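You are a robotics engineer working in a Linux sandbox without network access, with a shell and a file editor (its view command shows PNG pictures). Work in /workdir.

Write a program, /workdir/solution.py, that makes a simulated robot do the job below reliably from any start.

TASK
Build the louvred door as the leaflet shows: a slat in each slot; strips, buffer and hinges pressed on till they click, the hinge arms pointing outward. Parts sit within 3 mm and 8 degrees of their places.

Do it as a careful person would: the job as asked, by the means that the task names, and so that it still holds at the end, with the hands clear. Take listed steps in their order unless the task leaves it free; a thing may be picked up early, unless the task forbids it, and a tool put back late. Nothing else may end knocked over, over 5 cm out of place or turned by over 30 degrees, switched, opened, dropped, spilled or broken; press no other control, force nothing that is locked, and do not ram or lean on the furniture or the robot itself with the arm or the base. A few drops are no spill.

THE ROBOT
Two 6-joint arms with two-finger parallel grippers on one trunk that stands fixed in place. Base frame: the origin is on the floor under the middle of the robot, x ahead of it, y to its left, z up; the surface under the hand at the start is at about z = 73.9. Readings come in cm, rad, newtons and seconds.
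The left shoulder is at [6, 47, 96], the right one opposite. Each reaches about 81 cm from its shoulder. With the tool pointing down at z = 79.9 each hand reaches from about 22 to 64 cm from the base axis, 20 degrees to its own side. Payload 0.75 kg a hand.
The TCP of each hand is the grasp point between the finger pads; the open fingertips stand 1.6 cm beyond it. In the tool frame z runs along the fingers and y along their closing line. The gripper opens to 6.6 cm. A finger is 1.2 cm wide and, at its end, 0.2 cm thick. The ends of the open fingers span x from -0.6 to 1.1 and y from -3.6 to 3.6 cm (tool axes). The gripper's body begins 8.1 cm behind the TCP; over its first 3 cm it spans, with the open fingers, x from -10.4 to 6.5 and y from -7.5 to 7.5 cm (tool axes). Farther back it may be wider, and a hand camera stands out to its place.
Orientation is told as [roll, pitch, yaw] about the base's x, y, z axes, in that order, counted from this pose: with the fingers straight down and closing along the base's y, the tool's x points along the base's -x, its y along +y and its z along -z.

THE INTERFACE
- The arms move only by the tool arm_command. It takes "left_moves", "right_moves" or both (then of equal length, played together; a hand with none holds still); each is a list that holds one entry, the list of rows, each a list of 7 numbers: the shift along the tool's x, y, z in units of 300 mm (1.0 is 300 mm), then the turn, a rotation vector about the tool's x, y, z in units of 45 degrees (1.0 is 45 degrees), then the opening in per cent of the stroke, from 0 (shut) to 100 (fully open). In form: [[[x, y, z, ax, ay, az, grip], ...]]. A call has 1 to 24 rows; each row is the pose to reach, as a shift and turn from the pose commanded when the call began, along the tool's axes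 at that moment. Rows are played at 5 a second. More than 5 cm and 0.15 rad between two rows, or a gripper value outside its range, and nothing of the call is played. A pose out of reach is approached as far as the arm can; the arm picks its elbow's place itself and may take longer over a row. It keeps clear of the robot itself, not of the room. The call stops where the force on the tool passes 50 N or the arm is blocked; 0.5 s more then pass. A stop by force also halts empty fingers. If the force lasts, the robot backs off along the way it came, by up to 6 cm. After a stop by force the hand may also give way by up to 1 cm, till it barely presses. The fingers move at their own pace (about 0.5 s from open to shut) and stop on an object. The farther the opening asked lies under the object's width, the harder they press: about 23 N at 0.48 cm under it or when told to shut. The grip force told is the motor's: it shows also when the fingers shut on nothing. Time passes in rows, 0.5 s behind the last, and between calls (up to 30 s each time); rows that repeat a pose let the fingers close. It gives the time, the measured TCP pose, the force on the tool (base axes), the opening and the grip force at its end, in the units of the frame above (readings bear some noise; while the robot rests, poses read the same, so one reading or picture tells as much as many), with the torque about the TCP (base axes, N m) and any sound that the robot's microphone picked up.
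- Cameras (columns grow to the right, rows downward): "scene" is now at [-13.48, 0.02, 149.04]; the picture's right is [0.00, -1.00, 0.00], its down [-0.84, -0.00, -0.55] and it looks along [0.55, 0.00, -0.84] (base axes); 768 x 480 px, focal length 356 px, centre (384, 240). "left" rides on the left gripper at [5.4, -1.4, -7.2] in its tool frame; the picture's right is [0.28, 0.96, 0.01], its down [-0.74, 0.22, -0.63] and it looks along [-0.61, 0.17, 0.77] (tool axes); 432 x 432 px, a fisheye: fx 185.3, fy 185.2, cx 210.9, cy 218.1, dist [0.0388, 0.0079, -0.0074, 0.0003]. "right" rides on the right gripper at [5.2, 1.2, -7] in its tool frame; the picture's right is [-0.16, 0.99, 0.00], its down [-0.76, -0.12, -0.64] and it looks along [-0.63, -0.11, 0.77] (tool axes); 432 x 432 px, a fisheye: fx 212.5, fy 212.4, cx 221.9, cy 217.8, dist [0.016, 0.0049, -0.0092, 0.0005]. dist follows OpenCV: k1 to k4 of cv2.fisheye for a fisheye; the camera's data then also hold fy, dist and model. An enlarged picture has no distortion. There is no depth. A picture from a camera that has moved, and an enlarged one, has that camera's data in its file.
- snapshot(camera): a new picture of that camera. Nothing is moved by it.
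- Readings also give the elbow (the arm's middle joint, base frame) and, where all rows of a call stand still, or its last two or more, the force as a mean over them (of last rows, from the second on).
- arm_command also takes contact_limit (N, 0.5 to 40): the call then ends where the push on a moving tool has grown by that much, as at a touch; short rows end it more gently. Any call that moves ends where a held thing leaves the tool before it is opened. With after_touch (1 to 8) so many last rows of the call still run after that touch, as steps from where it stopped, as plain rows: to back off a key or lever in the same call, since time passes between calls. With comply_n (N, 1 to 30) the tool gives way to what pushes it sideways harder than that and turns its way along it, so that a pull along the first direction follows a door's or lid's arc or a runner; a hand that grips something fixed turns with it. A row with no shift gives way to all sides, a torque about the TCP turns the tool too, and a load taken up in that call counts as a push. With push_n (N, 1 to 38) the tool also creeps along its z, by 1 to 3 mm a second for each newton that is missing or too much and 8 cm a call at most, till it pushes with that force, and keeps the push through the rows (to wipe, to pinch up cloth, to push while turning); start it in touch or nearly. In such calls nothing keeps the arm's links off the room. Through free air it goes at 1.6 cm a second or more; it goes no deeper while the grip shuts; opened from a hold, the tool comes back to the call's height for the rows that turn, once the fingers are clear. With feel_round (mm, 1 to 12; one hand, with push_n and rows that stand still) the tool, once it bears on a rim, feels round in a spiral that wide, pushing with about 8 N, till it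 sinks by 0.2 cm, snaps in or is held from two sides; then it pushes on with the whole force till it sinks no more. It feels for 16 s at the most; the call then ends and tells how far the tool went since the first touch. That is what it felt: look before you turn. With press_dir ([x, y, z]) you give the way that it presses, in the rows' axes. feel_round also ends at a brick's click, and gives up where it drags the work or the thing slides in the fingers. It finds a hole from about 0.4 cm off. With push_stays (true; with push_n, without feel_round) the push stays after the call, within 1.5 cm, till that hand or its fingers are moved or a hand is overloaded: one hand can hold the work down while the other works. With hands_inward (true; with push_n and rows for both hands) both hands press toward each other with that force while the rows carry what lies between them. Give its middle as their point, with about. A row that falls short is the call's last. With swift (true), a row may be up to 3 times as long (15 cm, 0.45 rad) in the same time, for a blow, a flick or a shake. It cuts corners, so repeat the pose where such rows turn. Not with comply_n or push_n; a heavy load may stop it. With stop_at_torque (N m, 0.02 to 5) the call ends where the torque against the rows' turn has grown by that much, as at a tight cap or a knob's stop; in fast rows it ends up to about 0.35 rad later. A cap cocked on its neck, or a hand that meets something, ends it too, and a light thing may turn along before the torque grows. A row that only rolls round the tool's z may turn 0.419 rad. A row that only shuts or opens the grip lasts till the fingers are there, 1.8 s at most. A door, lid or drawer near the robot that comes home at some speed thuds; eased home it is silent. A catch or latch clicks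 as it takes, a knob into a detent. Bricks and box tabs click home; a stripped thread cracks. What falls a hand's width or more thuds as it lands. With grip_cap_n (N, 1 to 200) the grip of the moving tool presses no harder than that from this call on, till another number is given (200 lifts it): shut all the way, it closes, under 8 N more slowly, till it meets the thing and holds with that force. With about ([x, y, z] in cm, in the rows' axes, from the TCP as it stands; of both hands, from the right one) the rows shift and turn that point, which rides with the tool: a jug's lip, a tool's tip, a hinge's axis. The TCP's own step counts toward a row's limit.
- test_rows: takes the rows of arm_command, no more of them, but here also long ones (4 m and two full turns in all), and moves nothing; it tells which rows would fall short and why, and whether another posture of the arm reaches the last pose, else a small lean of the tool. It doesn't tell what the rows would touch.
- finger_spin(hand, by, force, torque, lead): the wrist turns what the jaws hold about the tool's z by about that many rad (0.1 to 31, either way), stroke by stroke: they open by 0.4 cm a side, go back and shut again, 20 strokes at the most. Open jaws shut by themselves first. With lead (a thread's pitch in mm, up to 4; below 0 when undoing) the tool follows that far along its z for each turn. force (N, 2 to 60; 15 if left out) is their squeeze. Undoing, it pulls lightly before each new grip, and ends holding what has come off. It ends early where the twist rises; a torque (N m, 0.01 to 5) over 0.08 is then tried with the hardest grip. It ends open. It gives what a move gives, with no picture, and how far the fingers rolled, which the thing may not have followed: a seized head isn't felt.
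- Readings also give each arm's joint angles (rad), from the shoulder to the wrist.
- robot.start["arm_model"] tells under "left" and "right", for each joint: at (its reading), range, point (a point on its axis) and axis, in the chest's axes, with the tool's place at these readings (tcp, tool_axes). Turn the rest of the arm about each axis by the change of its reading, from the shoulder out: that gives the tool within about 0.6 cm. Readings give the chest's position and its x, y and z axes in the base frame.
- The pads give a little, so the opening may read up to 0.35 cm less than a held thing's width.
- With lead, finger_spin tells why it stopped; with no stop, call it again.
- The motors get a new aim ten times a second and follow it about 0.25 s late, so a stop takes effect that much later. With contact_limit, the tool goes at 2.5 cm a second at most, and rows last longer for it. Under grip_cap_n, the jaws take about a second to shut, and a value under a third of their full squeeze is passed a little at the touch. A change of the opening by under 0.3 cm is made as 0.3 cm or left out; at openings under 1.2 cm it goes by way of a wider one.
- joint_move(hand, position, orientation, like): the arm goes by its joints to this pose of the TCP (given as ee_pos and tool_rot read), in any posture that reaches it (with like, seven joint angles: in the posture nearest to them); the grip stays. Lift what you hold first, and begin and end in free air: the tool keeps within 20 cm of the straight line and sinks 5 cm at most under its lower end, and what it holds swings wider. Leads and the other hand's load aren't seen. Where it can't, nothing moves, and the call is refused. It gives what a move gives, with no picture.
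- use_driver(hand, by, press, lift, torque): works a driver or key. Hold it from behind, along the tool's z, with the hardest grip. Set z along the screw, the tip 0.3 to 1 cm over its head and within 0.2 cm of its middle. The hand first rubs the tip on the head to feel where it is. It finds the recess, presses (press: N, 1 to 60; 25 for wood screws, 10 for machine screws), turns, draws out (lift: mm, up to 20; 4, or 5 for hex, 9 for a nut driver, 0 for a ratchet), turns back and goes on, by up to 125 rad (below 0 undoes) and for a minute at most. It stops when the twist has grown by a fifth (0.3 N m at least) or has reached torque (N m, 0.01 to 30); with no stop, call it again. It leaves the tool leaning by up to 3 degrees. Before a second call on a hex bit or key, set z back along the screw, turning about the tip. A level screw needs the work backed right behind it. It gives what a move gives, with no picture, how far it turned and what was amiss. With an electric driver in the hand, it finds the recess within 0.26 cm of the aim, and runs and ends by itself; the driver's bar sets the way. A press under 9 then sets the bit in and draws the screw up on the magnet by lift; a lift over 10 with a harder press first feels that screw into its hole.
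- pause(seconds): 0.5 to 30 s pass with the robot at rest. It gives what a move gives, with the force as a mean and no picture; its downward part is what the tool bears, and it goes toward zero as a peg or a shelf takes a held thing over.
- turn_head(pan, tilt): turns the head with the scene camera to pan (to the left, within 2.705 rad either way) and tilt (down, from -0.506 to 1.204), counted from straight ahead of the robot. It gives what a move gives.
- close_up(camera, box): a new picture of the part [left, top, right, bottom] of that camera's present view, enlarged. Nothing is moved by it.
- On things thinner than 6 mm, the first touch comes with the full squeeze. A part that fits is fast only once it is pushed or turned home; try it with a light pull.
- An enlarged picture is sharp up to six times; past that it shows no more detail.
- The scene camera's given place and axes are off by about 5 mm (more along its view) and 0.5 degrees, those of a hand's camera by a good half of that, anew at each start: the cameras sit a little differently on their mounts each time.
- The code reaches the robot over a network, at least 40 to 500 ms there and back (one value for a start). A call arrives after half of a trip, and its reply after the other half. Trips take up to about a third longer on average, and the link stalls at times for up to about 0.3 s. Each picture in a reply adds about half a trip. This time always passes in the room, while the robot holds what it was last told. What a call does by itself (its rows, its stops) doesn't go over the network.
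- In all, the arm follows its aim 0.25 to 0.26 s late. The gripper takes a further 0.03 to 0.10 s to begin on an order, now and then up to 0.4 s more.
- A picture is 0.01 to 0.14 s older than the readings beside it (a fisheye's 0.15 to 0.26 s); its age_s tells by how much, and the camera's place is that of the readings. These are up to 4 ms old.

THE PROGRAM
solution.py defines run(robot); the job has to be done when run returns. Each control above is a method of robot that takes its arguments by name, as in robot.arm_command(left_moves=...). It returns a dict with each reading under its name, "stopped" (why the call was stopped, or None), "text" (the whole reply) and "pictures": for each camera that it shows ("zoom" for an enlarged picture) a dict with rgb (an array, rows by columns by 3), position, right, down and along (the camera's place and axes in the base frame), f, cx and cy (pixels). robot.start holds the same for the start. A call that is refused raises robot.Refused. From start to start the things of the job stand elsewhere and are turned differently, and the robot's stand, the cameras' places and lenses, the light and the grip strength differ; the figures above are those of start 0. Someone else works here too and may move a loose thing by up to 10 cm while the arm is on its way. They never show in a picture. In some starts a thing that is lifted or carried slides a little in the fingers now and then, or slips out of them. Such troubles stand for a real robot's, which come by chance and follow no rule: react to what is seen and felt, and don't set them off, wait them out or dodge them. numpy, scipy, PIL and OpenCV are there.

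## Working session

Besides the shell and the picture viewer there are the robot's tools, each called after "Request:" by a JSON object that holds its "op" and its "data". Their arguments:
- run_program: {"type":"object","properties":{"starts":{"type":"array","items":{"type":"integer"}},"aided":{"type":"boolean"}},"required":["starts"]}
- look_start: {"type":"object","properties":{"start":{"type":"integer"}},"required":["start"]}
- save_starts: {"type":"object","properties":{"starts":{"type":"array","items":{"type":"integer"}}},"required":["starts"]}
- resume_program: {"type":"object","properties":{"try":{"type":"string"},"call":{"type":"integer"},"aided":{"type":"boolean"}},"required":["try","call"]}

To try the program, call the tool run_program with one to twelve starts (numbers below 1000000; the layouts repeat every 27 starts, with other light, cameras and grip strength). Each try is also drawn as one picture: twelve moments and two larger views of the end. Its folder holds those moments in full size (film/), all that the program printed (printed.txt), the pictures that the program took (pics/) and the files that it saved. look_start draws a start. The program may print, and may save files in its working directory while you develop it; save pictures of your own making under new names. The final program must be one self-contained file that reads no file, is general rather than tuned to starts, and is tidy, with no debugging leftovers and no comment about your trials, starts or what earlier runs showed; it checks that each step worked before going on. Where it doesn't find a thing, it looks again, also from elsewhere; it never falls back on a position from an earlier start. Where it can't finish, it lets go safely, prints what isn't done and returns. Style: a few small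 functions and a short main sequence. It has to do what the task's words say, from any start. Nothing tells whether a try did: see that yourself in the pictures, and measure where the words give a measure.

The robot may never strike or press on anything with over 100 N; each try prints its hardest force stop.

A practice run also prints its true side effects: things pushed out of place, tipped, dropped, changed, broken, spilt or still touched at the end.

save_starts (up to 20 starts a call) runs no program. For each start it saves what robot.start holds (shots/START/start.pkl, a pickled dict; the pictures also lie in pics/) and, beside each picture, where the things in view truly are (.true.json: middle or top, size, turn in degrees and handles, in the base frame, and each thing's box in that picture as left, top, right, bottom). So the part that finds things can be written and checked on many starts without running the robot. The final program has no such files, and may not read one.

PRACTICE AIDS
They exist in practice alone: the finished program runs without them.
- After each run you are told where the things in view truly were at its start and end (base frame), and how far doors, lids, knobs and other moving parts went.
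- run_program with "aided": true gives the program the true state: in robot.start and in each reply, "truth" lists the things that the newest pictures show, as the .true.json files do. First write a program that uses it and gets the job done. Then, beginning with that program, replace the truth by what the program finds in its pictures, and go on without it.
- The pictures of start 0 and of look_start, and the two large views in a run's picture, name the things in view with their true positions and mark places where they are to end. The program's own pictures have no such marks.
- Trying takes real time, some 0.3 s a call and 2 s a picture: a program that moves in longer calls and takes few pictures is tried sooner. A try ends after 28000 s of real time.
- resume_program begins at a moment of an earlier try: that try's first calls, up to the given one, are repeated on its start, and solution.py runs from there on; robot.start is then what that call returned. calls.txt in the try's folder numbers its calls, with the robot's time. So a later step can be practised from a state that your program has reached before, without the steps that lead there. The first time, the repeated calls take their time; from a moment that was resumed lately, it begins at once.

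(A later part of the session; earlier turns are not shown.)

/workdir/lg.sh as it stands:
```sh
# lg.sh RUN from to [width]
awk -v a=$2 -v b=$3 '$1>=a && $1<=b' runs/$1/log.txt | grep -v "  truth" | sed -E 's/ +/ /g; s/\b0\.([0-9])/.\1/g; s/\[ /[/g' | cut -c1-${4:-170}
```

```bash
cd /workdir && for s in 47 48 49 50 51 52 53 76 79 327; do echo "== $s"; grep -E "^ *[0-9]+ +F " runs/045_start$s/printed.txt | cut -c1-120; tail -2 runs/045_start$s/printed.txt | cut -c1-300; done
```

```text
== 47
The door is built.
real 1634 cpu 171
== 48
The door is built.
real 1537 cpu 163
== 49
772 F right arm stopped: stopped in row 7 (rig
The door is built.
real 1642 cpu 194
== 50
The door is built.
real 1547 cpu 178
== 51
The door is built.
real 1471 cpu 234
== 52
The door is built.
real 1924 cpu 168
== 53
925 F right arm stopped: stopped in row 8 (rig
The door is built.
real 1509 cpu 182
== 76
The door is built.
real 1444 cpu 174
== 79
The door is built.
real 1992 cpu 191
== 327
The door is built.
real 1565 cpu 181
```

```bash
cd /workdir && grep -E "FAILED|=====" runs/045_start52/log.txt | cut -c1-160; grep -E "FAILED|=====" runs/045_start79/log.txt | cut -c1-160; sh lg.sh 045_start52 800 1200 170 | head -120
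```

```text
  57 ===== slat 0
 130 ===== slat 1
 203 ===== slat 2
 275 ===== slat 3
 349 ===== slat 4
 422 ===== slat 5
 499 ===== slat 6
 573 ===== slat 7
 677 ===== strip 8
 737 ===== strip 9
 800 ===== hinge 10
 977 ===== hinge 11
1056 ===== buffer 12
  57 ===== slat 0
 129 ===== slat 1
 204 ===== slat 2
 278 ===== slat 3
 353 ===== slat 4
 427 ===== slat 5
 500 ===== slat 6
 576 ===== slat 7
 730 ===== strip 8
 813 ===== strip 9
 871 ===== hinge 10
1072 ===== hinge 11
1129 ===== buffer 12
 800 ===== hinge 10
 812 find hinge 1 ['*75', '75', '75', '75'] [67.3 -39.1 76. ]
 812 pick right w1.6 at [0. 0. 2.2] z[0. .9 -.5] x[-0. .5 .9] 16.48 0 [0. 0. 0.]
 817 look pick [.79] 150/186 63/82 w77 like .86 [-.02 -.01 0. 0. 0. -.01]
 821 err 0 [-.084 .127 -.029 -.002 -.009 -.002] 1.0
 822 closed 1.51 1.6
 826 look lifted [.68] 99/145 34/49 w61 like .85 [.06 .01 -.01 .02 .02 .01]
 826 bring inf 15.23 0
 826 swap w2.6 at [0. 0. -.7] z[0. 0. 1.] x[-0. 1. 0.]
 835 look meet [.66] 73/120 99/145 99/143 w61 like .9 [.01 -.01 .12 -0. .07 -.01]
 838 err 0 [-.1 -.014 .002 .001 .001 .006] 1.49
 839 closed 2.48 2.6
 846 look taken [.68] 77/123 155/212 95/147 w63 like .9 [.04 -.02 .07 .01 -0. -.01]
 847 bring inf 11.0 -1
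 847 swap w1.6 at [0. 3.9 2.2] z[0. -.3 -1. ] x[-0. -1. .3]
 856 look meet [.67, .67] 79/119 135/176 123/209 w59 like .73 [.29 .01 -.11 -.01 -.02 0. ]
 859 err 0 [.001 -.003 -.103 -0. -0. -.002] 1.91
 860 closed 1.51 1.6
 867 look taken [.66, .66] 95/128 115/169 123/205 w60 like .9 [.05 .02 .05 0. .01 .01]
 869 bring inf 6.68 -1
 869 swap w1.6 at [0. 0. 2.2] z[0. .9 -.5] x[-0. -.5 -.9]
 878 look meet [.68] 99/139 130/171 120/202 w60 like 1.0 [.01 -.01 .02 0. -.01 -0. ]
 881 err 0 [.046 .106 .137 -.001 -.001 .001] 1.09
 882 closed 1.51 1.6
 889 look taken [.68] 85/120 118/164 118/191 w62 like .72 [-.07 0. -.1 0. 0. -.01]
 890 bring 2.73 11.02 -1
 891 witness 25 3.72
 895 err 2.8 [-.13 -.057 -.086 .002 .001 -.002] 1.04
 900 look hover [.66, .65] 69/121 133/191 26/33 w58 | 68/74 187/224 33/43 w76 like .58 [-.05 .01 .18 .01 .03 -.01] [.12 .1 0. 0. 0. 0. ]
 900 misfit 2.98 .34 [.269 .014 2.921 -.026 -.013 -.017]
 902 err 1.8 [.121 .006 -.03 -.003 .005 -0. ] 1.05
 907 look hover [.67] 56/86 138/201 16/28 w62 | 34/46 175/201 32/42 w74 like .55 [-.03 .01 .08 0. .03 -0. ] [-.02 -.04 .02 0. 0. -0. ]
 907 misfit 1.69 .17 [-.094 -.078 1.621 -.041 .008 .007]
 911 err 1.35 [.211 -.122 -.024 .003 .002 -0. ] 1.08
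 912 rel .9 [.247 .051 1.362 .002 -.005 -.002] [-11.2 11.9 6.2]
 913 rel .5 [.277 .111 1.135 .007 -.005 -.003] [-3.5 3.2 6. ]
 918 look in [.7] 48/72 145/202 23/35 w67 | 30/43 152/180 34/44 w71 like .55 [.08 -.01 -.06 -.01 -.03 -0. ] [.01 .04 -.01 0. 0. 0. ]
 918 misfit 1.32 .37 [.331 .114 1.178 .031 .001 .009]
 920 err 2.8 [.068 -.024 -.092 .001 -.003 .001] 1.09
 925 look hover [.69] 79/121 133/192 34/44 w66 | 33/40 182/214 35/43 w79 like .6 [-.06 0. .06 .01 -0. -0. ] [-0. .03 .01 -0. 0. 0. ]
 925 misfit 2.83 .12 [.034 -.048 2.79 .007 -.006 -.016]
 927 err 1.8 [-.363 -.038 -.066 .001 -.008 .001] 1.06
 932 look hover [.69] 67/107 142/198 24/35 w63 | 31/38 179/208 33/43 w76 like .55 [.01 -0. -.1 .01 0. -.01] [0. -0. .01 0. 0. -0. ]
 932 misfit 2.25 .1 [.061 .049 2.22 .005 -.006 -.006]
 936 err 1.35 [.043 -.009 .06 .002 -0. -.002] 1.05
 937 rel .9 [-.06 .067 .971 -.003 -0. .004] [-11.7 12.6 6.2]
 938 rel .5 [-.123 .014 .53 -.002 .001 .004] [-4.2 3. 3.9]
 939 rel .1 [-.09 .111 .312 .006 0. .003] [-8.1 8.5 6.2]
 944 look in [.64] 14/21 111/177 19/26 w63 | 32/43 130/153 34/43 w72 like .55 [.06 -.01 .05 -0. .01 0. ] [.05 .05 .01 0. 0. -0. ]
 944 misfit .24 .1 [.003 .052 .199 -.008 .012 .012]
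 944 press 7.6 13.37 False [0. 0. 0.]
 945 press 15.96 14.23 False [-.039 -.035 -.152]
 946 press 22.8 21.87 False [.018 -.077 -.108]
 947 press 27.74 26.68 False [-.056 .02 -.745]
 948 press 31.54 30.26 False [-.075 -.011 -.77 ]
 949 press 34.96 34.76 False [-.079 -.008 -.779]
 950 press 38.0 36.72 False [-.079 -.008 -.779]
 952 eased [-3.7, 2.2, 7.1] [-.027 -.066 -.698]
 954 push left [.72 -.262 -.643] -4.97
 958 witness 19 4.65
 965 look seated [.71] 106/150 120/168 43/58 w67 | 68/77 98/106 107/129 w82 like .88 [-.17 .07 .19 0. -.01 .03] [-.03 -.03 -.03 0. 0. .01]
 965 misfit .26 .15 [.017 -.065 .219 .009 .002 .025]
 970 err .25 [.108 .005 .051 .001 .005 -.001] .98
 972 press 8.4 12.23 False [0. 0. 0.]
 973 press 17.64 14.09 False [.037 -.053 -.063]
 974 TEXT ['heard: snap'] ['heard']
 974 press 25.2 23.9 True [.121 .143 -.103]
 975 eased [2.5, -2.4, 7.3] [.211 .148 -.142]
 977 ===== hinge 11
 987 find hinge 1 ['*73', '41', '40', '36'] [29.4 -36.2 76. ]
 987 pick right w1.6 at [0. 1.3 2.2] z[0. .5 -.9] x[-0. -.9 -.5] 2.31 0 [0. 0. 0.]
 992 look pick [.7] 146/200 72/110 w66 like .89 [.07 -.03 .02 -.01 .01 -.01]
 996 err 0 [-.024 .061 .045 -.001 .001 -.004] 2.68
 997 closed 1.51 1.6
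1001 look lifted [.75] 159/206 46/65 w70 like .83 [-.01 0. -.19 -0. -0. 0. ]
1001 bring 1.13 9.18 0
1002 witness 25 3.5
1006 err 2.8 [-.047 .08 .02 .002 .001 -.003] .97
1011 look hover [.7] 111/185 163/204 11/16 w60 | 155/201 73/82 99/111 w76 like .55 [.02 .01 -.04 -.01 0. 0. ] [0. 0. .01 -0. 0. -0. ]
1011 misfit 2.81 .2 [-.098 .131 2.783 -.002 .011 .009]
1013 err 1.8 [.044 -.168 .11 .003 .002 .003] .98
1018 look hover [.68, .68] 104/177 157/200 0/4 w50 | 145/192 69/80 96/108 w75 like .55 [.02 .01 -.04 -0. .01 0. ] [-0. 0. 0. -0. 0. -0.]
1018 misfit 1.71 .11 [.102 .012 1.697 -.003 -.005 -.003]
1019 err 1.35 [.107 .028 .019 .004 .005 -.002] .98
1020 rel .9 [-.097 -.125 .742 .001 .004 .007] [4.4 3.7 3. ]
1021 rel .5 [-.128 -.054 .623 -0. 0. .008] [-16.4 -13.1 2.3]
1022 rel .1 [-.198 -.026 .257 .006 .009 .007] [3.8 3.3 3.5]
1027 look in [.62, .62] 77/138 114/166 0/5 w50 | 146/191 78/86 100/113 w76 like .55 [.02 .01 -.04 -.01 .01 -0. ] [-0. .04 .02 -0. -0. 0. ]
1027 misfit .3 .08 [-.05 -.041 .285 -.001 .005 .007]
1027 press 7.6 6.39 False [0. 0. 0.]
1028 press 15.96 12.15 False [.008 -.031 -.099]
1029 press 22.8 19.22 False [.081 -.098 -.196]
1030 press 27.74 20.75 False [-.21 -.229 -1.414]
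1031 eased [-14.6, -11.3, 9.0] [-.264 -.179 -1.372]
1033 push right [.321 .117 -.94 ] -8.36
1037 witness 12 4.61
1044 look seated [.68] 106/170 120/161 109/158 w62 | 134/168 123/161 107/127 w76 like .96 [-.2 -.11 .2 -0. -.01 .06] [-.05 -.01 0. 0. -0. -.01]
1044 misfit .25 .3 [.037 -.04 .208 .008 -.003 .065]
1048 err .25 [.064 -.056 .151 -.001 -.001 -.004] 1.01
1050 press 8.4 5.41 False [0. 0. 0.]
1051 press 17.64 16.28 False [.025 .015 -.054]
1052 press 25.2 21.37 False [.017 -.006 -.11 ]
1053 TEXT ['heard: snap'] ['heard']
1053 press 30.66 27.44 True [.011 -.027 -.176]
1054 eased [1.7, 1.4, 9.2] [.013 .008 -.116]
1056 ===== buffer 12
1065 find buffer 1 ['*76', '76', '76', '76'] [51. -39.8 75.1]
1065 pick right w1.6 at [-0. -0. .8] z[.2 -.8 -.5] x[-.1 .5 -.9] 4.53 0 [0. 0. 0.]
1071 look pick [.86] 58/66 58/66 w83 like 1.0 [-.04 .02 .04 -0. 0. -0. ]
1075 err 0 [.004 -.01 -.042 -.002 .001 -0. ] 1.02
1076 closed 1.46 1.6
1080 look lifted [.83] 44/53 38/44 w78 like .85 [-0. .01 .07 -.01 .02 0. ]
1080 bring 1.88 11.57 0
1082 witness 150 4.03
1086 err 2.8 [.06 .157 .006 -.004 .006 -.001] 1.71
1091 look hover [.75] 44/60 47/59 4/6 w72 | 213/265 150/191 108/118 w77 like .55 [0. 0. .02 -0. -.01 0. ] [.06 -.23 -.02 -0. -0. -0. ]
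1091 misfit 2.94 .49 [.022 .474 2.933 .009 .007 .005]
1093 err 1.8 [.043 -.174 .082 .006 -.002 .002] 1.71
1098 look hover [.76] 46/60 45/59 6/7 w75 | 212/261 110/137 111/117 w79 like .51 [-.01 .01 .02 -.01 -.01 0. ] [0. -0. -.02 0. -0. -0. ]
1098 misfit 1.78 .19 [.036 -.177 1.769 -0. -.009 -.007]
```

```bash
cd /workdir && sed -n 1,520p final.py
```

```text
"""Builds the louvred door: slats, cover strips, hinges, buffer, in the leaflet's order.

Lengths are in cm, poses are 4x4 matrices in the base frame. Things are found by fitting
edge models to the pictures, and every grasp and insertion is aimed by such a fit.
"""
import collections
import contextlib
import functools
import itertools
import re

import cv2
import numpy as np
from scipy import ndimage
from scipy.linalg import block_diag
from scipy.spatial import ConvexHull
from scipy.spatial.transform import Rotation

X, Y, Z = np.eye(3)
DEG = np.pi / 180
RANDOM = np.random.default_rng(0)


class Failed(Exception):
    """A step did not work."""


class Short(Failed):
    """The robot has kept an arm from a pose."""


class Lost(Exception):
    """There is no way to go on."""


# ---------------------------------------------------------------- poses

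def unit(v):
    return v / (np.linalg.norm(v, axis=-1, keepdims=True) + 1e-12)


def size(v):
    return np.linalg.norm(v, axis=-1)


def pose(p=(0, 0, 0), R=np.eye(3)):
    T = np.eye(4)
    T[:3, :3], T[:3, 3] = R, p
    return T


def shift(x=0, y=0, z=0):
    return pose((x, y, z))


def turn(vector):
    return pose(R=cv2.Rodrigues(np.asarray(vector, float))[0])


def scaling(k):
    return np.diag([k, k, k, 1.0])


def inv(T):
    return np.linalg.inv(T)


def apply(T, points):
    return points @ T[..., :3, :3].mT + (T[:3, 3] if T.ndim == 2 else T[..., None, :3, 3])


def twist(T):
    """Shift and rotation vector of a pose."""
    return np.r_[T[:3, 3], Rotation.from_matrix(T[:3, :3]).as_rotvec()]


def untwist(v):
    return pose(v[:3]) @ turn(v[3:])


def scatter(sigma, count):
    """Random steps, from small ones up to about sigma."""
    twists = RANDOM.normal(0, sigma, (count, 6)) * RANDOM.uniform(0.1, 1, (count, 1))
    steps = np.tile(np.eye(4), (count, 1, 1))
    steps[:, :3, :3], steps[:, :3, 3] = Rotation.from_rotvec(twists[:, 3:]).as_matrix(), twists[:, :3]
    return steps


# ---------------------------------------------------------------- edge models

NO_EDGES = (None, None, None)


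class Shape:
    """Sample points on the edges of a thing, and the convex solids that it fills.

    A sample holds its place, the edge's direction, the normals of the two faces that meet
    there, the radius that the edge is rounded by, and whether it shows inside the outline too.
    Its dots are places that show darker than its paint.
    """

    def __init__(self, step=0.3, short_step=None):
        self.step, self.short_step, self.samples, self.solids, self.hulls = step, short_step, np.zeros((0, 14)), [], []
        self.skin, self.dots = np.zeros((0, 3)), np.zeros((0, 3))

    def line(self, a, b, n1, n2, radius=0.0, crease=True):
        a, b = np.asarray(a, float), np.asarray(b, float)
        count = max(1, round(size(b - a) / (self.short_step if self.short_step and size(b - a) < 4 else self.step)))
        places = a + np.outer((np.arange(count) + 0.5) / count, b - a)
        rest = np.tile(np.r_[unit(b - a), n1, n2, radius, crease], (count, 1))
        self.samples = np.r_[self.samples, np.c_[places, rest]]

    def outline(self, points, normal=Z):
        """Lines drawn on a face."""
            self.line(a, b, normal, normal)

    def dot(self, x, y, z, radius):
        """A black disc on a top face."""
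        self.outline(ring(x, y, z, radius, 14, closed=True))
        self.dots = np.r_[self.dots, [(x, y, z)]]

    def solid(self, foot, top, radius=0.0):
        """The convex solid between two rings; its skin is a sparse set of points along its edges."""
        self.solids.append(np.unique(ConvexHull(np.r_[foot, top]).equations.round(3), axis=0) - [0, 0, 0, radius])
        middle = (foot + top).mean(0) / 2
        foot, top = (r + radius * np.sign(r - middle) for r in (foot[::len(foot) // 8 + 1], top[::len(top) // 8 + 1]))
        edges = zip(np.r_[foot, foot, top], np.r_[np.roll(foot, 1, 0), top, np.roll(top, 1, 0)])
        self.hulls.append(np.concatenate([np.linspace(a, b, int(size(b - a) / (5 * self.step)) + 1, False) for a, b in edges]))
        self.skin = np.unique(np.r_[self.skin, self.hulls[-1]], axis=0)
        return self

    def prism(self, foot, top, radius=0.0, creases=NO_EDGES):
        """A solid with its edges; creases: for foot, sides and top (None: no edges)."""
        both = np.r_[foot, top]
        self.solid(foot, top, radius)
        up = unit(np.cross(top[1] - top[0], top[2] - top[1]))
        up = up * np.sign(up @ (top[0] - foot[0]))
        sides = unit(np.cross(np.roll(foot, -1, 0) - foot, top - foot))
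        sides *= np.sign(np.sum(sides * (foot - both.mean(0)), 1))[:, None]
        for i in range(len(foot)):
            edges = ((foot[i - 1], foot[i], -up), (foot[i], top[i], sides[i]), (top[i - 1], top[i], up))
            for (a, b, normal), crease in zip(edges, creases):
                if crease is not None:
                    self.line(a, b, normal, sides[i - 1], radius, crease)

    def box(self, xs, ys, zs, radius=0.0, creases=NO_EDGES):
        xs, ys, zs = ((lo + radius, hi - radius) for lo, hi in (xs, ys, zs))
        self.prism(rectangle(xs, ys, zs[0]), rectangle(xs, ys, zs[1]), radius, creases)
        return self

    def scaled(self, k, edges=True):
        s = Shape()
        s.samples = self.samples[:None if edges else 0] * np.r_[k, k, k, np.ones(9), k, 1]
        s.solids = [planes * [1, 1, 1, k] for planes in self.solids]
        s.skin, s.dots, s.hulls = self.skin * k, self.dots * k, [hull * k for hull in self.hulls]
        return s


def rectangle(xs, ys, z):
    return np.array([(xs[0], ys[0], z), (xs[1], ys[0], z), (xs[1], ys[1], z), (xs[0], ys[1], z)], float)


def ring(x, y, z, radius, count=20, closed=False):
    a = np.arange(count + closed) * 2 * np.pi / count
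    return np.c_[np.cos(a), np.sin(a), 0 * a] * radius / np.cos(np.pi / count) + [x, y, z]


def hidden(points, scene):
    """Which points (camera frame) lie behind one of the scene's (shape, pose in the camera frame)."""
    out = np.zeros(len(points), bool)
    end = 1 - 0.25 / np.linalg.norm(points, axis=1)
    for shape, T in scene:
        back = inv(T)
        rays = points @ back[:3, :3].T
        for planes in shape.solids:
            rate = rays @ planes[:, :3].T + 1e-9
            at = -(planes @ back[:, 3] + 0.03) / rate
            enter = np.where(rate < 0, at, 0).max(1)
            out |= (enter > 0) & (enter < np.minimum(np.where(rate > 0, at, 1).min(1), end))
    return out


def clearance(shape, points):
    """How far the nearest of the points (or of each set of them) lies outside a shape."""
    flat = np.c_[points.reshape(-1, 3), np.ones(points.size // 3)].T.astype(np.float32, order="C")
    least = np.min([(planes.astype(np.float32) @ flat).max(0) for planes in shape.solids], 0)
    return least.reshape(points.shape[:-1]).min(-1)


def gap(a, b, T):
    """The room between shapes a and b, where b lies at T (or at each of many T) in a's frame."""
    return np.minimum(clearance(a, apply(T, b.skin)), clearance(b, apply(inv(T), a.skin)))


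# ---------------------------------------------------------------- pictures

def white_balance(rgb):
    """Gains that make the palest part of a picture white; what is overexposed doesn't count."""
    pixels = cv2.GaussianBlur(rgb, (0, 0), 0.7).reshape(-1, 3)
    paleness = pixels.min(1) * (pixels.max(1) < 245)
    white = np.median(pixels[paleness >= np.quantile(paleness, 0.97)], 0)
    return white.max() / white


def hue(tone):
    return tone - tone.mean(-1, keepdims=True)


class View:
    """A picture, its camera's true pose (eye), the arm that it rides on, and the arms' bodies at that time."""

    def __init__(self, picture):
        self.rgb = picture["rgb"]
        self.told = pose(picture["position"], Rotation.from_matrix(
            np.c_[picture["right"], picture["down"], picture["along"]]).as_matrix())
        self.eye, self.arm, self.bodies = self.told, None, []
        self.f = np.array([picture["f"], picture.get("fy", picture["f"])])
        self.centre = np.array([picture["cx"], picture["cy"]]) - 0.5
        self.dist = picture.get("dist")
        self.size = np.array(self.rgb.shape[1::-1])
        self.tone = cv2.GaussianBlur(np.log(self.rgb.astype(np.float32) + 40), (0, 0), 0.8)
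        self.door = np.zeros(self.size[::-1], bool)

    def project(self, P):
        if self.dist is None:
            return P[..., :2] / P[..., 2:].clip(1e-3) * self.f + self.centre
        r = np.linalg.norm(P[..., :2], axis=-1, keepdims=True) + 1e-9
        a = np.arctan2(r, P[..., 2:]).clip(0, 1.4)
        return P[..., :2] / r * a * np.polyval(np.r_[self.dist[::-1], 1], a * a) * self.f + self.centre

    def rays(self, uv):
        """Directions in the base frame."""
        xy = (uv - self.centre) / self.f
        r = size(xy)[..., None] + 1e-9
        angles = np.linspace(0, 1.4, 200)
        a = np.arctan(r) if self.dist is None else np.interp(r, angles * np.polyval(np.r_[self.dist[::-1], 1], angles ** 2), angles)
        return np.concatenate([xy / r * np.sin(a), np.cos(a)], -1) @ self.eye[:3, :3].T

    def ground(self, uv, height):
        """Where the pixels' rays come down to a height."""
        rays = self.rays(uv)
        return self.eye[:3, 3] + rays * ((height - self.eye[2, 3]) / rays[..., 2].clip(None, -0.05))[..., None]

    def pixels(self, points):
        return self.project(apply(inv(self.eye), points))

    def at(self, image, uv):
        ij = np.round(uv).astype(int).clip(0, self.size - 1)
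        return image[ij[..., 1], ij[..., 0]]

    def covered(self, scene, spare=3):
        """Which pixels a scene of (shape, pose) covers, with some to spare."""
        mask = np.zeros(self.size[::-1], np.uint8)
        for P in (apply(inv(self.eye) @ T, hull) for shape, T in scene for hull in shape.hulls):
            P = P[unit(P)[:, 2] > 0.2]
            if len(P):
                cv2.fillConvexPoly(mask, cv2.convexHull(self.project(P).round().astype(np.int32)), 1)
        return cv2.dilate(mask, np.ones((3, 3)), iterations=spare) > 0

    def bench(self):
        """The tone of the bench, which is what shows warmest."""
        tones = self.tone[::4, ::4]
        cool = tones[..., 2] - tones[..., 0]
        return np.median(tones[cool <= np.quantile(cool, 0.3)], 0)

    def clutter(self, points):
        """How much of the picture around each of these points is not bare bench."""
        off = self.tone - self.bench
        unlike = (size(hue(off)) > 0.35 * size(hue(self.bench))) | (np.abs(off.mean(2)) > 0.35)
        return self.at(cv2.blur(unlike.astype(np.float32), (21, 21)), self.pixels(points))

    def paints(self):
        """How well each pixel suits each paint (0 to 1)."""
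        def ramp(v, lo, hi):
            return ((v - lo) / (hi - lo)).clip(0, 1).astype(np.float16)

        cool = self.tone[..., 2] - self.tone[..., 0]
        pale, light = size(hue(self.tone - self.bench)) / size(hue(self.bench)), self.tone[..., 2] - self.bench[2]
        blue = ramp(cool, 0.15, 0.3)
        shade = cv2.dilate(self.tone[..., 2] * (blue > 0.5), np.ones((21, 21))) - self.tone[..., 2]
        warm = size(hue(self.tone)) / size(hue(self.bench)) * (cool < 0)
        cream = ramp(pale, 0.22, 0.42) * ramp(light, 0.15, 0.35) * (1 - blue)
        return {"blue": blue, "lit blue": blue * ramp(shade, 0.35, 0.15), "wood": ramp(warm, 0.3, 0.5),
                "cream": cream, "white": np.maximum(cream, ramp(pale, 0.4, 0.65) * ramp(light, -0.45, -0.15) * (1 - blue)),
                "grey": ramp(pale, 0.55, 0.8) * (1 - blue), "steel": ramp(pale, -0.2, 0.3) * (1 - blue)}

    def segments(self):
        """Straight edges, as pairs of pixels."""
        channels = (110 * (self.tone.mean(2) - 3.6), 128 + 120 * (self.tone[..., 2] - self.tone[..., 0]))
        found = [cv2.createLineSegmentDetector(quant=1.0).detect(c.clip(0, 255).astype(np.uint8))[0] for c in channels]
        return np.concatenate([np.zeros((0, 2, 2))] + [f.reshape(-1, 2, 2) for f in found if f is not None])

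    def shows(self, uv, margin=6):
        inside = np.all((uv > margin) & (uv < self.size - 1 - margin), axis=-1)
        if self.dist is None:
            return inside
        return inside & (np.linalg.norm(uv - self.centre, axis=-1) < self.size[0] / 2 - margin)

    def read(self, image, uv):
        uv = uv.astype(np.float32)
        return cv2.remap(image, uv[..., 0], uv[..., 1], cv2.INTER_LINEAR, borderMode=cv2.BORDER_REPLICATE)

    def distances(self):
        """For each of eight directions, the pixels from everywhere to the nearest edge that runs about that way."""
        gx, gy = (cv2.Sobel(self.tone, cv2.CV_32F, *d, scale=125).astype(np.int16) for d in ((1, 0), (0, 1)))
        edges = np.nonzero(cv2.Canny(gx, gy, 14, 28, L2gradient=True))
        way = np.angle(np.sum((gx[edges] + 1j * gy[edges]) ** 2, 1))
        maps = np.ones((8, *self.size[::-1]), np.float16)
        for k, plain in enumerate(maps):
            plain[edges] = np.cos(way - k * np.pi / 4) <= 0.72
            plain[:] = cv2.distanceTransform(plain.astype(np.uint8), cv2.DIST_L2, 3).clip(0, 100)
        return maps

    def edge_distance(self, uv, normals):
        way = np.round(np.arctan2(normals[..., 1], normals[..., 0]) * 8 / np.pi).astype(int) % 8
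        ij = np.round(uv).astype(int).clip(0, self.size - 1)
        return self.distances[way, ij[..., 1], ij[..., 0]].astype(np.float32)

    def edge_offset(self, uv, normals, reach):
        """Pixels along each normal to the likeliest edge, and how clear that edge is (0 to 1)."""
        steps = np.arange(-np.ceil(reach) - 2, np.ceil(reach) + 3)
        lines = uv[:, None] + steps[:, None] * normals[:, None]
        along = normals[:, None, ::-1] * [1, -1]
        tones = sum(self.read(self.tone, lines + k * along) for k in (-1.5, 0, 1.5)) / 3
        g = np.sqrt(np.mean((tones[:, 2:] - tones[:, :-2]) ** 2, 2)) / 2
        a, b, c = g[:, :-2], g[:, 1:-1], g[:, 2:]
        offsets = steps[2:-2] + (c - a) / (2 * (2 * b - a - c).clip(1e-6))
        clear = ((b > a) & (b >= c)) * ((b - 0.006) / (b + 0.015)).clip(0)
        best = np.arange(len(uv)), np.argmax(clear * np.exp(-(steps[2:-2] / reach) ** 2), 1)
        return offsets[best].clip(-99, 99), clear[best]

    def edges(self, shape, T, scene=()):
        """The edges seen of a shape at T in the camera frame: places, directions, and which are outline."""
        P, along, n1, n2, radius, crease = np.split(shape.samples, [3, 6, 9, 12, 13], 1)
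        eye = unit(inv(T)[:3, 3] - P)
        f1, f2 = np.sum(n1 * eye, 1), np.sum(n2 * eye, 1)
        rim = f1 * f2 < 0
        along = np.where(np.sum(np.cross(eye, along) * (n1 + n2), 1, keepdims=True) < 0, -along, along)
        P = P + radius * unit(np.where(rim[:, None], np.cross(eye, along), n1 + n2))
        seen = rim | ((np.minimum(f1, f2) > 0) & (np.maximum(f1, f2) > 0.15) & (crease[:, 0] > 0))
        seen &= self.shows(self.project(apply(T, P))) & (np.abs(np.sum(along * eye, 1)) < 0.96)
        seen[seen] = ~hidden(apply(T, P[seen]), scene or [(shape, T)])
        return P[seen], along[seen], rim[seen]

    def place(self, T, P, along):
        """Pixels and pixel normals of edge samples."""
        uv = self.project(apply(T, P))
        return uv, unit(self.project(apply(T, P + 0.01 * along)) - uv)[:, ::-1] * [1, -1]


class Fit:
    """Fits numbers x to pictures; they are expected at zero, within sigma or with that covariance.

    scenes(x) gives for each view a list of (shape, pose in the camera frame).
    """

    def __init__(self, views, scenes, sigma):
        self.views, self.scenes = views, scenes
        self.root = np.diag(sigma) if np.ndim(sigma) == 1 else np.linalg.cholesky(sigma)
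        self.z = np.zeros(len(sigma))

    @property
    def x(self):
        return self.root @ self.z

    def linearise(self):
        """For each shape seen: its samples' labels, the view, pixels, normals, and how the pixels move per sigma."""
        nudged = [self.scenes(self.x + 1e-3 * step) for step in self.root.T]
        for i, (view, scene) in enumerate(zip(self.views, self.scenes(self.x))):
            for j, (shape, T) in enumerate(scene):
                P, along, _ = view.edges(shape, T, scene) if len(shape.samples) else ([], [], [])
                if len(P):
                    uv, normals = view.place(T, P, along)
                    moved = view.project(np.array([apply(other[i][j][1], P) for other in nudged]))
                    yield np.outer(np.ones(len(P)), [i, j, 0]) + np.outer(along[:, 1] ** 2 > 0.9, Z), view, uv, normals, (moved - uv) * 1e3

    def search(self, rounds=7, count=1200):
        """A coarse random search that narrows down on the best match."""
        terms = [(view, uv[::k], normals[::k], slope[:, ::k])
                 for _, view, uv, normals, slope in self.linearise() for k in [len(uv) // 120 + 1]]
        if not terms:
            return self
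        slopes = np.concatenate([term[3] for term in terms], 1).reshape(len(self.z), -1)
        ways, gains, _ = np.linalg.svd(slopes, full_matrices=False)
        ways = ways[:, gains > min(8, gains[0] / 2)]
        tries = 1.2 * RANDOM.standard_normal((count, ways.shape[1])) @ ways.T
        for tolerance in np.geomspace(5, 1.5, rounds):
            score = -0.5 * np.sum((tries + self.z) ** 2, 1)
            for view, uv, normals, slope in terms:
                d = view.edge_distance(uv + np.tensordot(tries, slope, 1), normals)
                score += np.sum(1 / (1 + (d / tolerance) ** 2), 1)
            elite = tries[np.argsort(-score)[:count // 20]]
            a, b, c = elite[RANDOM.integers(len(elite), size=(3, count))]
            tries = np.r_[elite, a + (b - c) * RANDOM.uniform(0.1, 0.6, (count, 1))]
        self.z = self.z + elite[0]
        return self

    def refine(self, reaches=(5, 3, 2, 1.5)):
        """Least squares on the nearest edges; then hits tells how well each sample is borne out."""
        for reach in reaches:
            terms = [(labels, np.einsum("knd,nd->nk", slope, normals), *view.edge_offset(uv, normals, reach))
                     for labels, view, uv, normals, slope in self.linearise()]
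            step = np.zeros(len(self.z))
            for tolerance in reach * np.array([1, 0.7, 0.5, 0.35, 0.35]):
                H, g = np.eye(len(step)), -self.z
                for _, J, offset, clear in terms:
                    w = clear / (1 + ((offset - J @ step) / tolerance) ** 2) / (0.5 + tolerance) ** 2
                    H, g = H + (J.T * w) @ J, g + (J.T * w) @ offset
                step = np.linalg.solve(H, g)
            self.z = self.z + step
        self.spread = self.root @ inv(H) @ self.root.T
        self.labels = np.concatenate([np.zeros((0, 3))] + [term[0] for term in terms])
        self.hits = np.concatenate([[]] + [(clear > 0.15) * np.exp(-((offset - J @ step) / 1.2) ** 2)
                                           for _, J, offset, clear in terms])
        self.score = self.hits.sum() - self.z @ self.z
        return self

    def match(self, index):
        """The share of a shape's visible edges that the pictures bear out."""
        hits = self.hits[self.labels[:, 1] == index]
        return hits.sum() / (len(hits) + 3)

    def worst_match(self, index):
        """The same for the view, or the direction (lengthwise or not), that bears it out least."""
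        views, shapes, lengthwise = self.labels.T
        groups = [views == i for i in range(len(self.views))] + [lengthwise == i for i in (0, 1)]
        return min((hits.sum() + 7) / (len(hits) + 10) for hits in (self.hits[group & (shapes == index)] for group in groups))


# ---------------------------------------------------------------- the kit, at its nominal size

FRAME_HEIGHT = 3.4
SLOT_LEAN = 35 * DEG
SLOT_PITCH = 3.0
FINGER_END = np.array([(-0.17, 0, 1.63), (0.8, 0, 1.63)])
PINCH = np.array([0.32, 0, 1.25])


def frame_shape():
    """Origin in the middle of the top face; the slots lean toward +x, the hinges go on at +y."""
    s = Shape(0.5)
    s.box((-16.5, 16.5), (-12.3, 12.3), (-FRAME_HEIGHT, 0), creases=(False, False, True))
    s.solids = []
    slots = SLOT_PITCH * np.arange(8)
    for k in (-1, 1):
        s.box((-16.5, 16.5), sorted((7 * k, 12.3 * k)), (-FRAME_HEIGHT, 0))
        s.box(sorted((13.5 * k, 16.5 * k)), (-7, 7), (-FRAME_HEIGHT, 0))
        mouths = [(x + dx, k * y, 0) for x in slots for dx, y in ((-9.97, 7), (-9.97, 8), (-8.86, 8), (-8.86, 7))]
        s.outline([(-13.5, 0, 0), (-13.5, 7 * k, 0), *mouths, (13.5, 7 * k, 0), (13.5, 0, 0)])
        s.outline([(-13.5, 7 * k, -FRAME_HEIGHT), (13.5, 7 * k, -FRAME_HEIGHT)], -k * Y)
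        s.outline([(13.5 * k, -7, -FRAME_HEIGHT), (13.5 * k, 7, -FRAME_HEIGHT)], -k * X)
        s.outline(ring(10.5 * k, 10.3, 0, 1.35, closed=True))
        for y in (-7.8, 7.8):
            s.prism(ring(14.3 * k, y, 0, 0.29, 10), ring(14.3 * k, y, 0.8, 0.29, 10), creases=(None, False, None))
    s.outline(ring(0, -10.3, 0, 0.55, 14, closed=True))
    s.dots = np.array([(x, y, 0) for x in (-10, -3.3, 3.3, 10) for y in (-3.5, 3.5)])
    return s


def slat_shape():
    """Origin in the middle; its length runs along y, its width along z."""
    s = Shape(0.35, 0.14)
    s.box((-0.3, 0.3), (-7.9, 7.9), (-1.6, 1.6), 0.2, creases=(False,) * 3)
    return s


def strip_shape():
    """Origin in the middle of the underside; its length runs along y."""
    s = Shape(0.5, 0.15)
    s.box((-0.8, 0.8), (-15.3, 15.3), (0, 0.5), creases=(False, False, True))
    s.box((-0.72, 0.72), (-12.8, 12.8), (0.35, 1.55), 0.15, creases=(None, False, True))
    for y in (-14.3, 14.3):
        s.dot(0, y, 0.5, 0.35)
    return s


def hinge_shape():
    """Origin under the plate, on the cup's axis; the arm points along +y."""
    s = Shape(0.25)
    s.prism(ring(0, 0, -1.12, 1.28), ring(0, 0, 0, 1.28), creases=(False, False, None))
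    s.box((-2.4, 2.4), (-1.18, 1.18), (0, 0.12), creases=(False, None, False))
    s.box((-0.56, 0.56), (-0.62, 0.36), (0.12, 1.57), creases=(None, False, None))
    s.box((-0.78, 0.78), (-0.75, 4.64), (1.57, 2.88), 0.1, creases=(True, True, True))
    for dot in ((0, 1.89, 2.88, 0.345), (0, 3.7, 2.88, 0.345), (-1.8, 0, 0.12, 0.3), (1.8, 0, 0.12, 0.3)):
        s.dot(*dot)
    return s


def buffer_shape():
    """Origin under the body, where the peg begins; the black tip points along +z."""
    s = Shape(0.15)
    s.prism(ring(0, 0, -0.95, 0.35, 14), ring(0, 0, 0, 0.35, 14), 0.15, (False, False, None))
    s.prism(ring(0, 0, 0.05, 0.75, 24), ring(0, 0, 1.15, 0.75, 24), 0.05, (True, False, True))
    s.prism(ring(0, 0, 1.2, 0.25, 14), ring(0, 0, 1.56, 0.25, 14), 0.25, (None, False, False))
    s.outline(ring(0, 0, 1.21, 0.5, 14, closed=True))
    s.dots = np.array([(0, 0, 1.7)])
    return s


@functools.cache
def gripper_shape(width, edges=None):
    """The gripper in the tool frame; with edges=False, the outline of the fingers' ends is sampled."""
    s = Shape()
    for k in (-1, 1):
        tip, waist, bulge, root = (rectangle(xs, k * (width / 2 + np.array(ys)), z) for xs, ys, z in (
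            ((-0.17, 0.8), (0.02, 0.195), 1.63), ((-1.63, 1.63), (0.42, 2.02), -2.5),
            ((-2.6, 3.0), (0.6, 3.0), -4.0), ((-2.8, 3.0), (0.8, 3.0), -7.6)))
        s.step = 0.15
        s.prism(waist, tip, creases=(None, edges, edges))
        s.step = 0.5
        s.solid(waist, bulge)
        s.solid(bulge, root)
    s.box((-4.2, 2.5), (-3.0, 3.0), (-22, -10.2))
    s.step = 0.3
    s.box((-2.6, 2.6), (-8.0, 8.0), (-12.5, -7.6)).box((4.0, 7.0), (-2.8, 2.8), (-11.4, -7.8))
```

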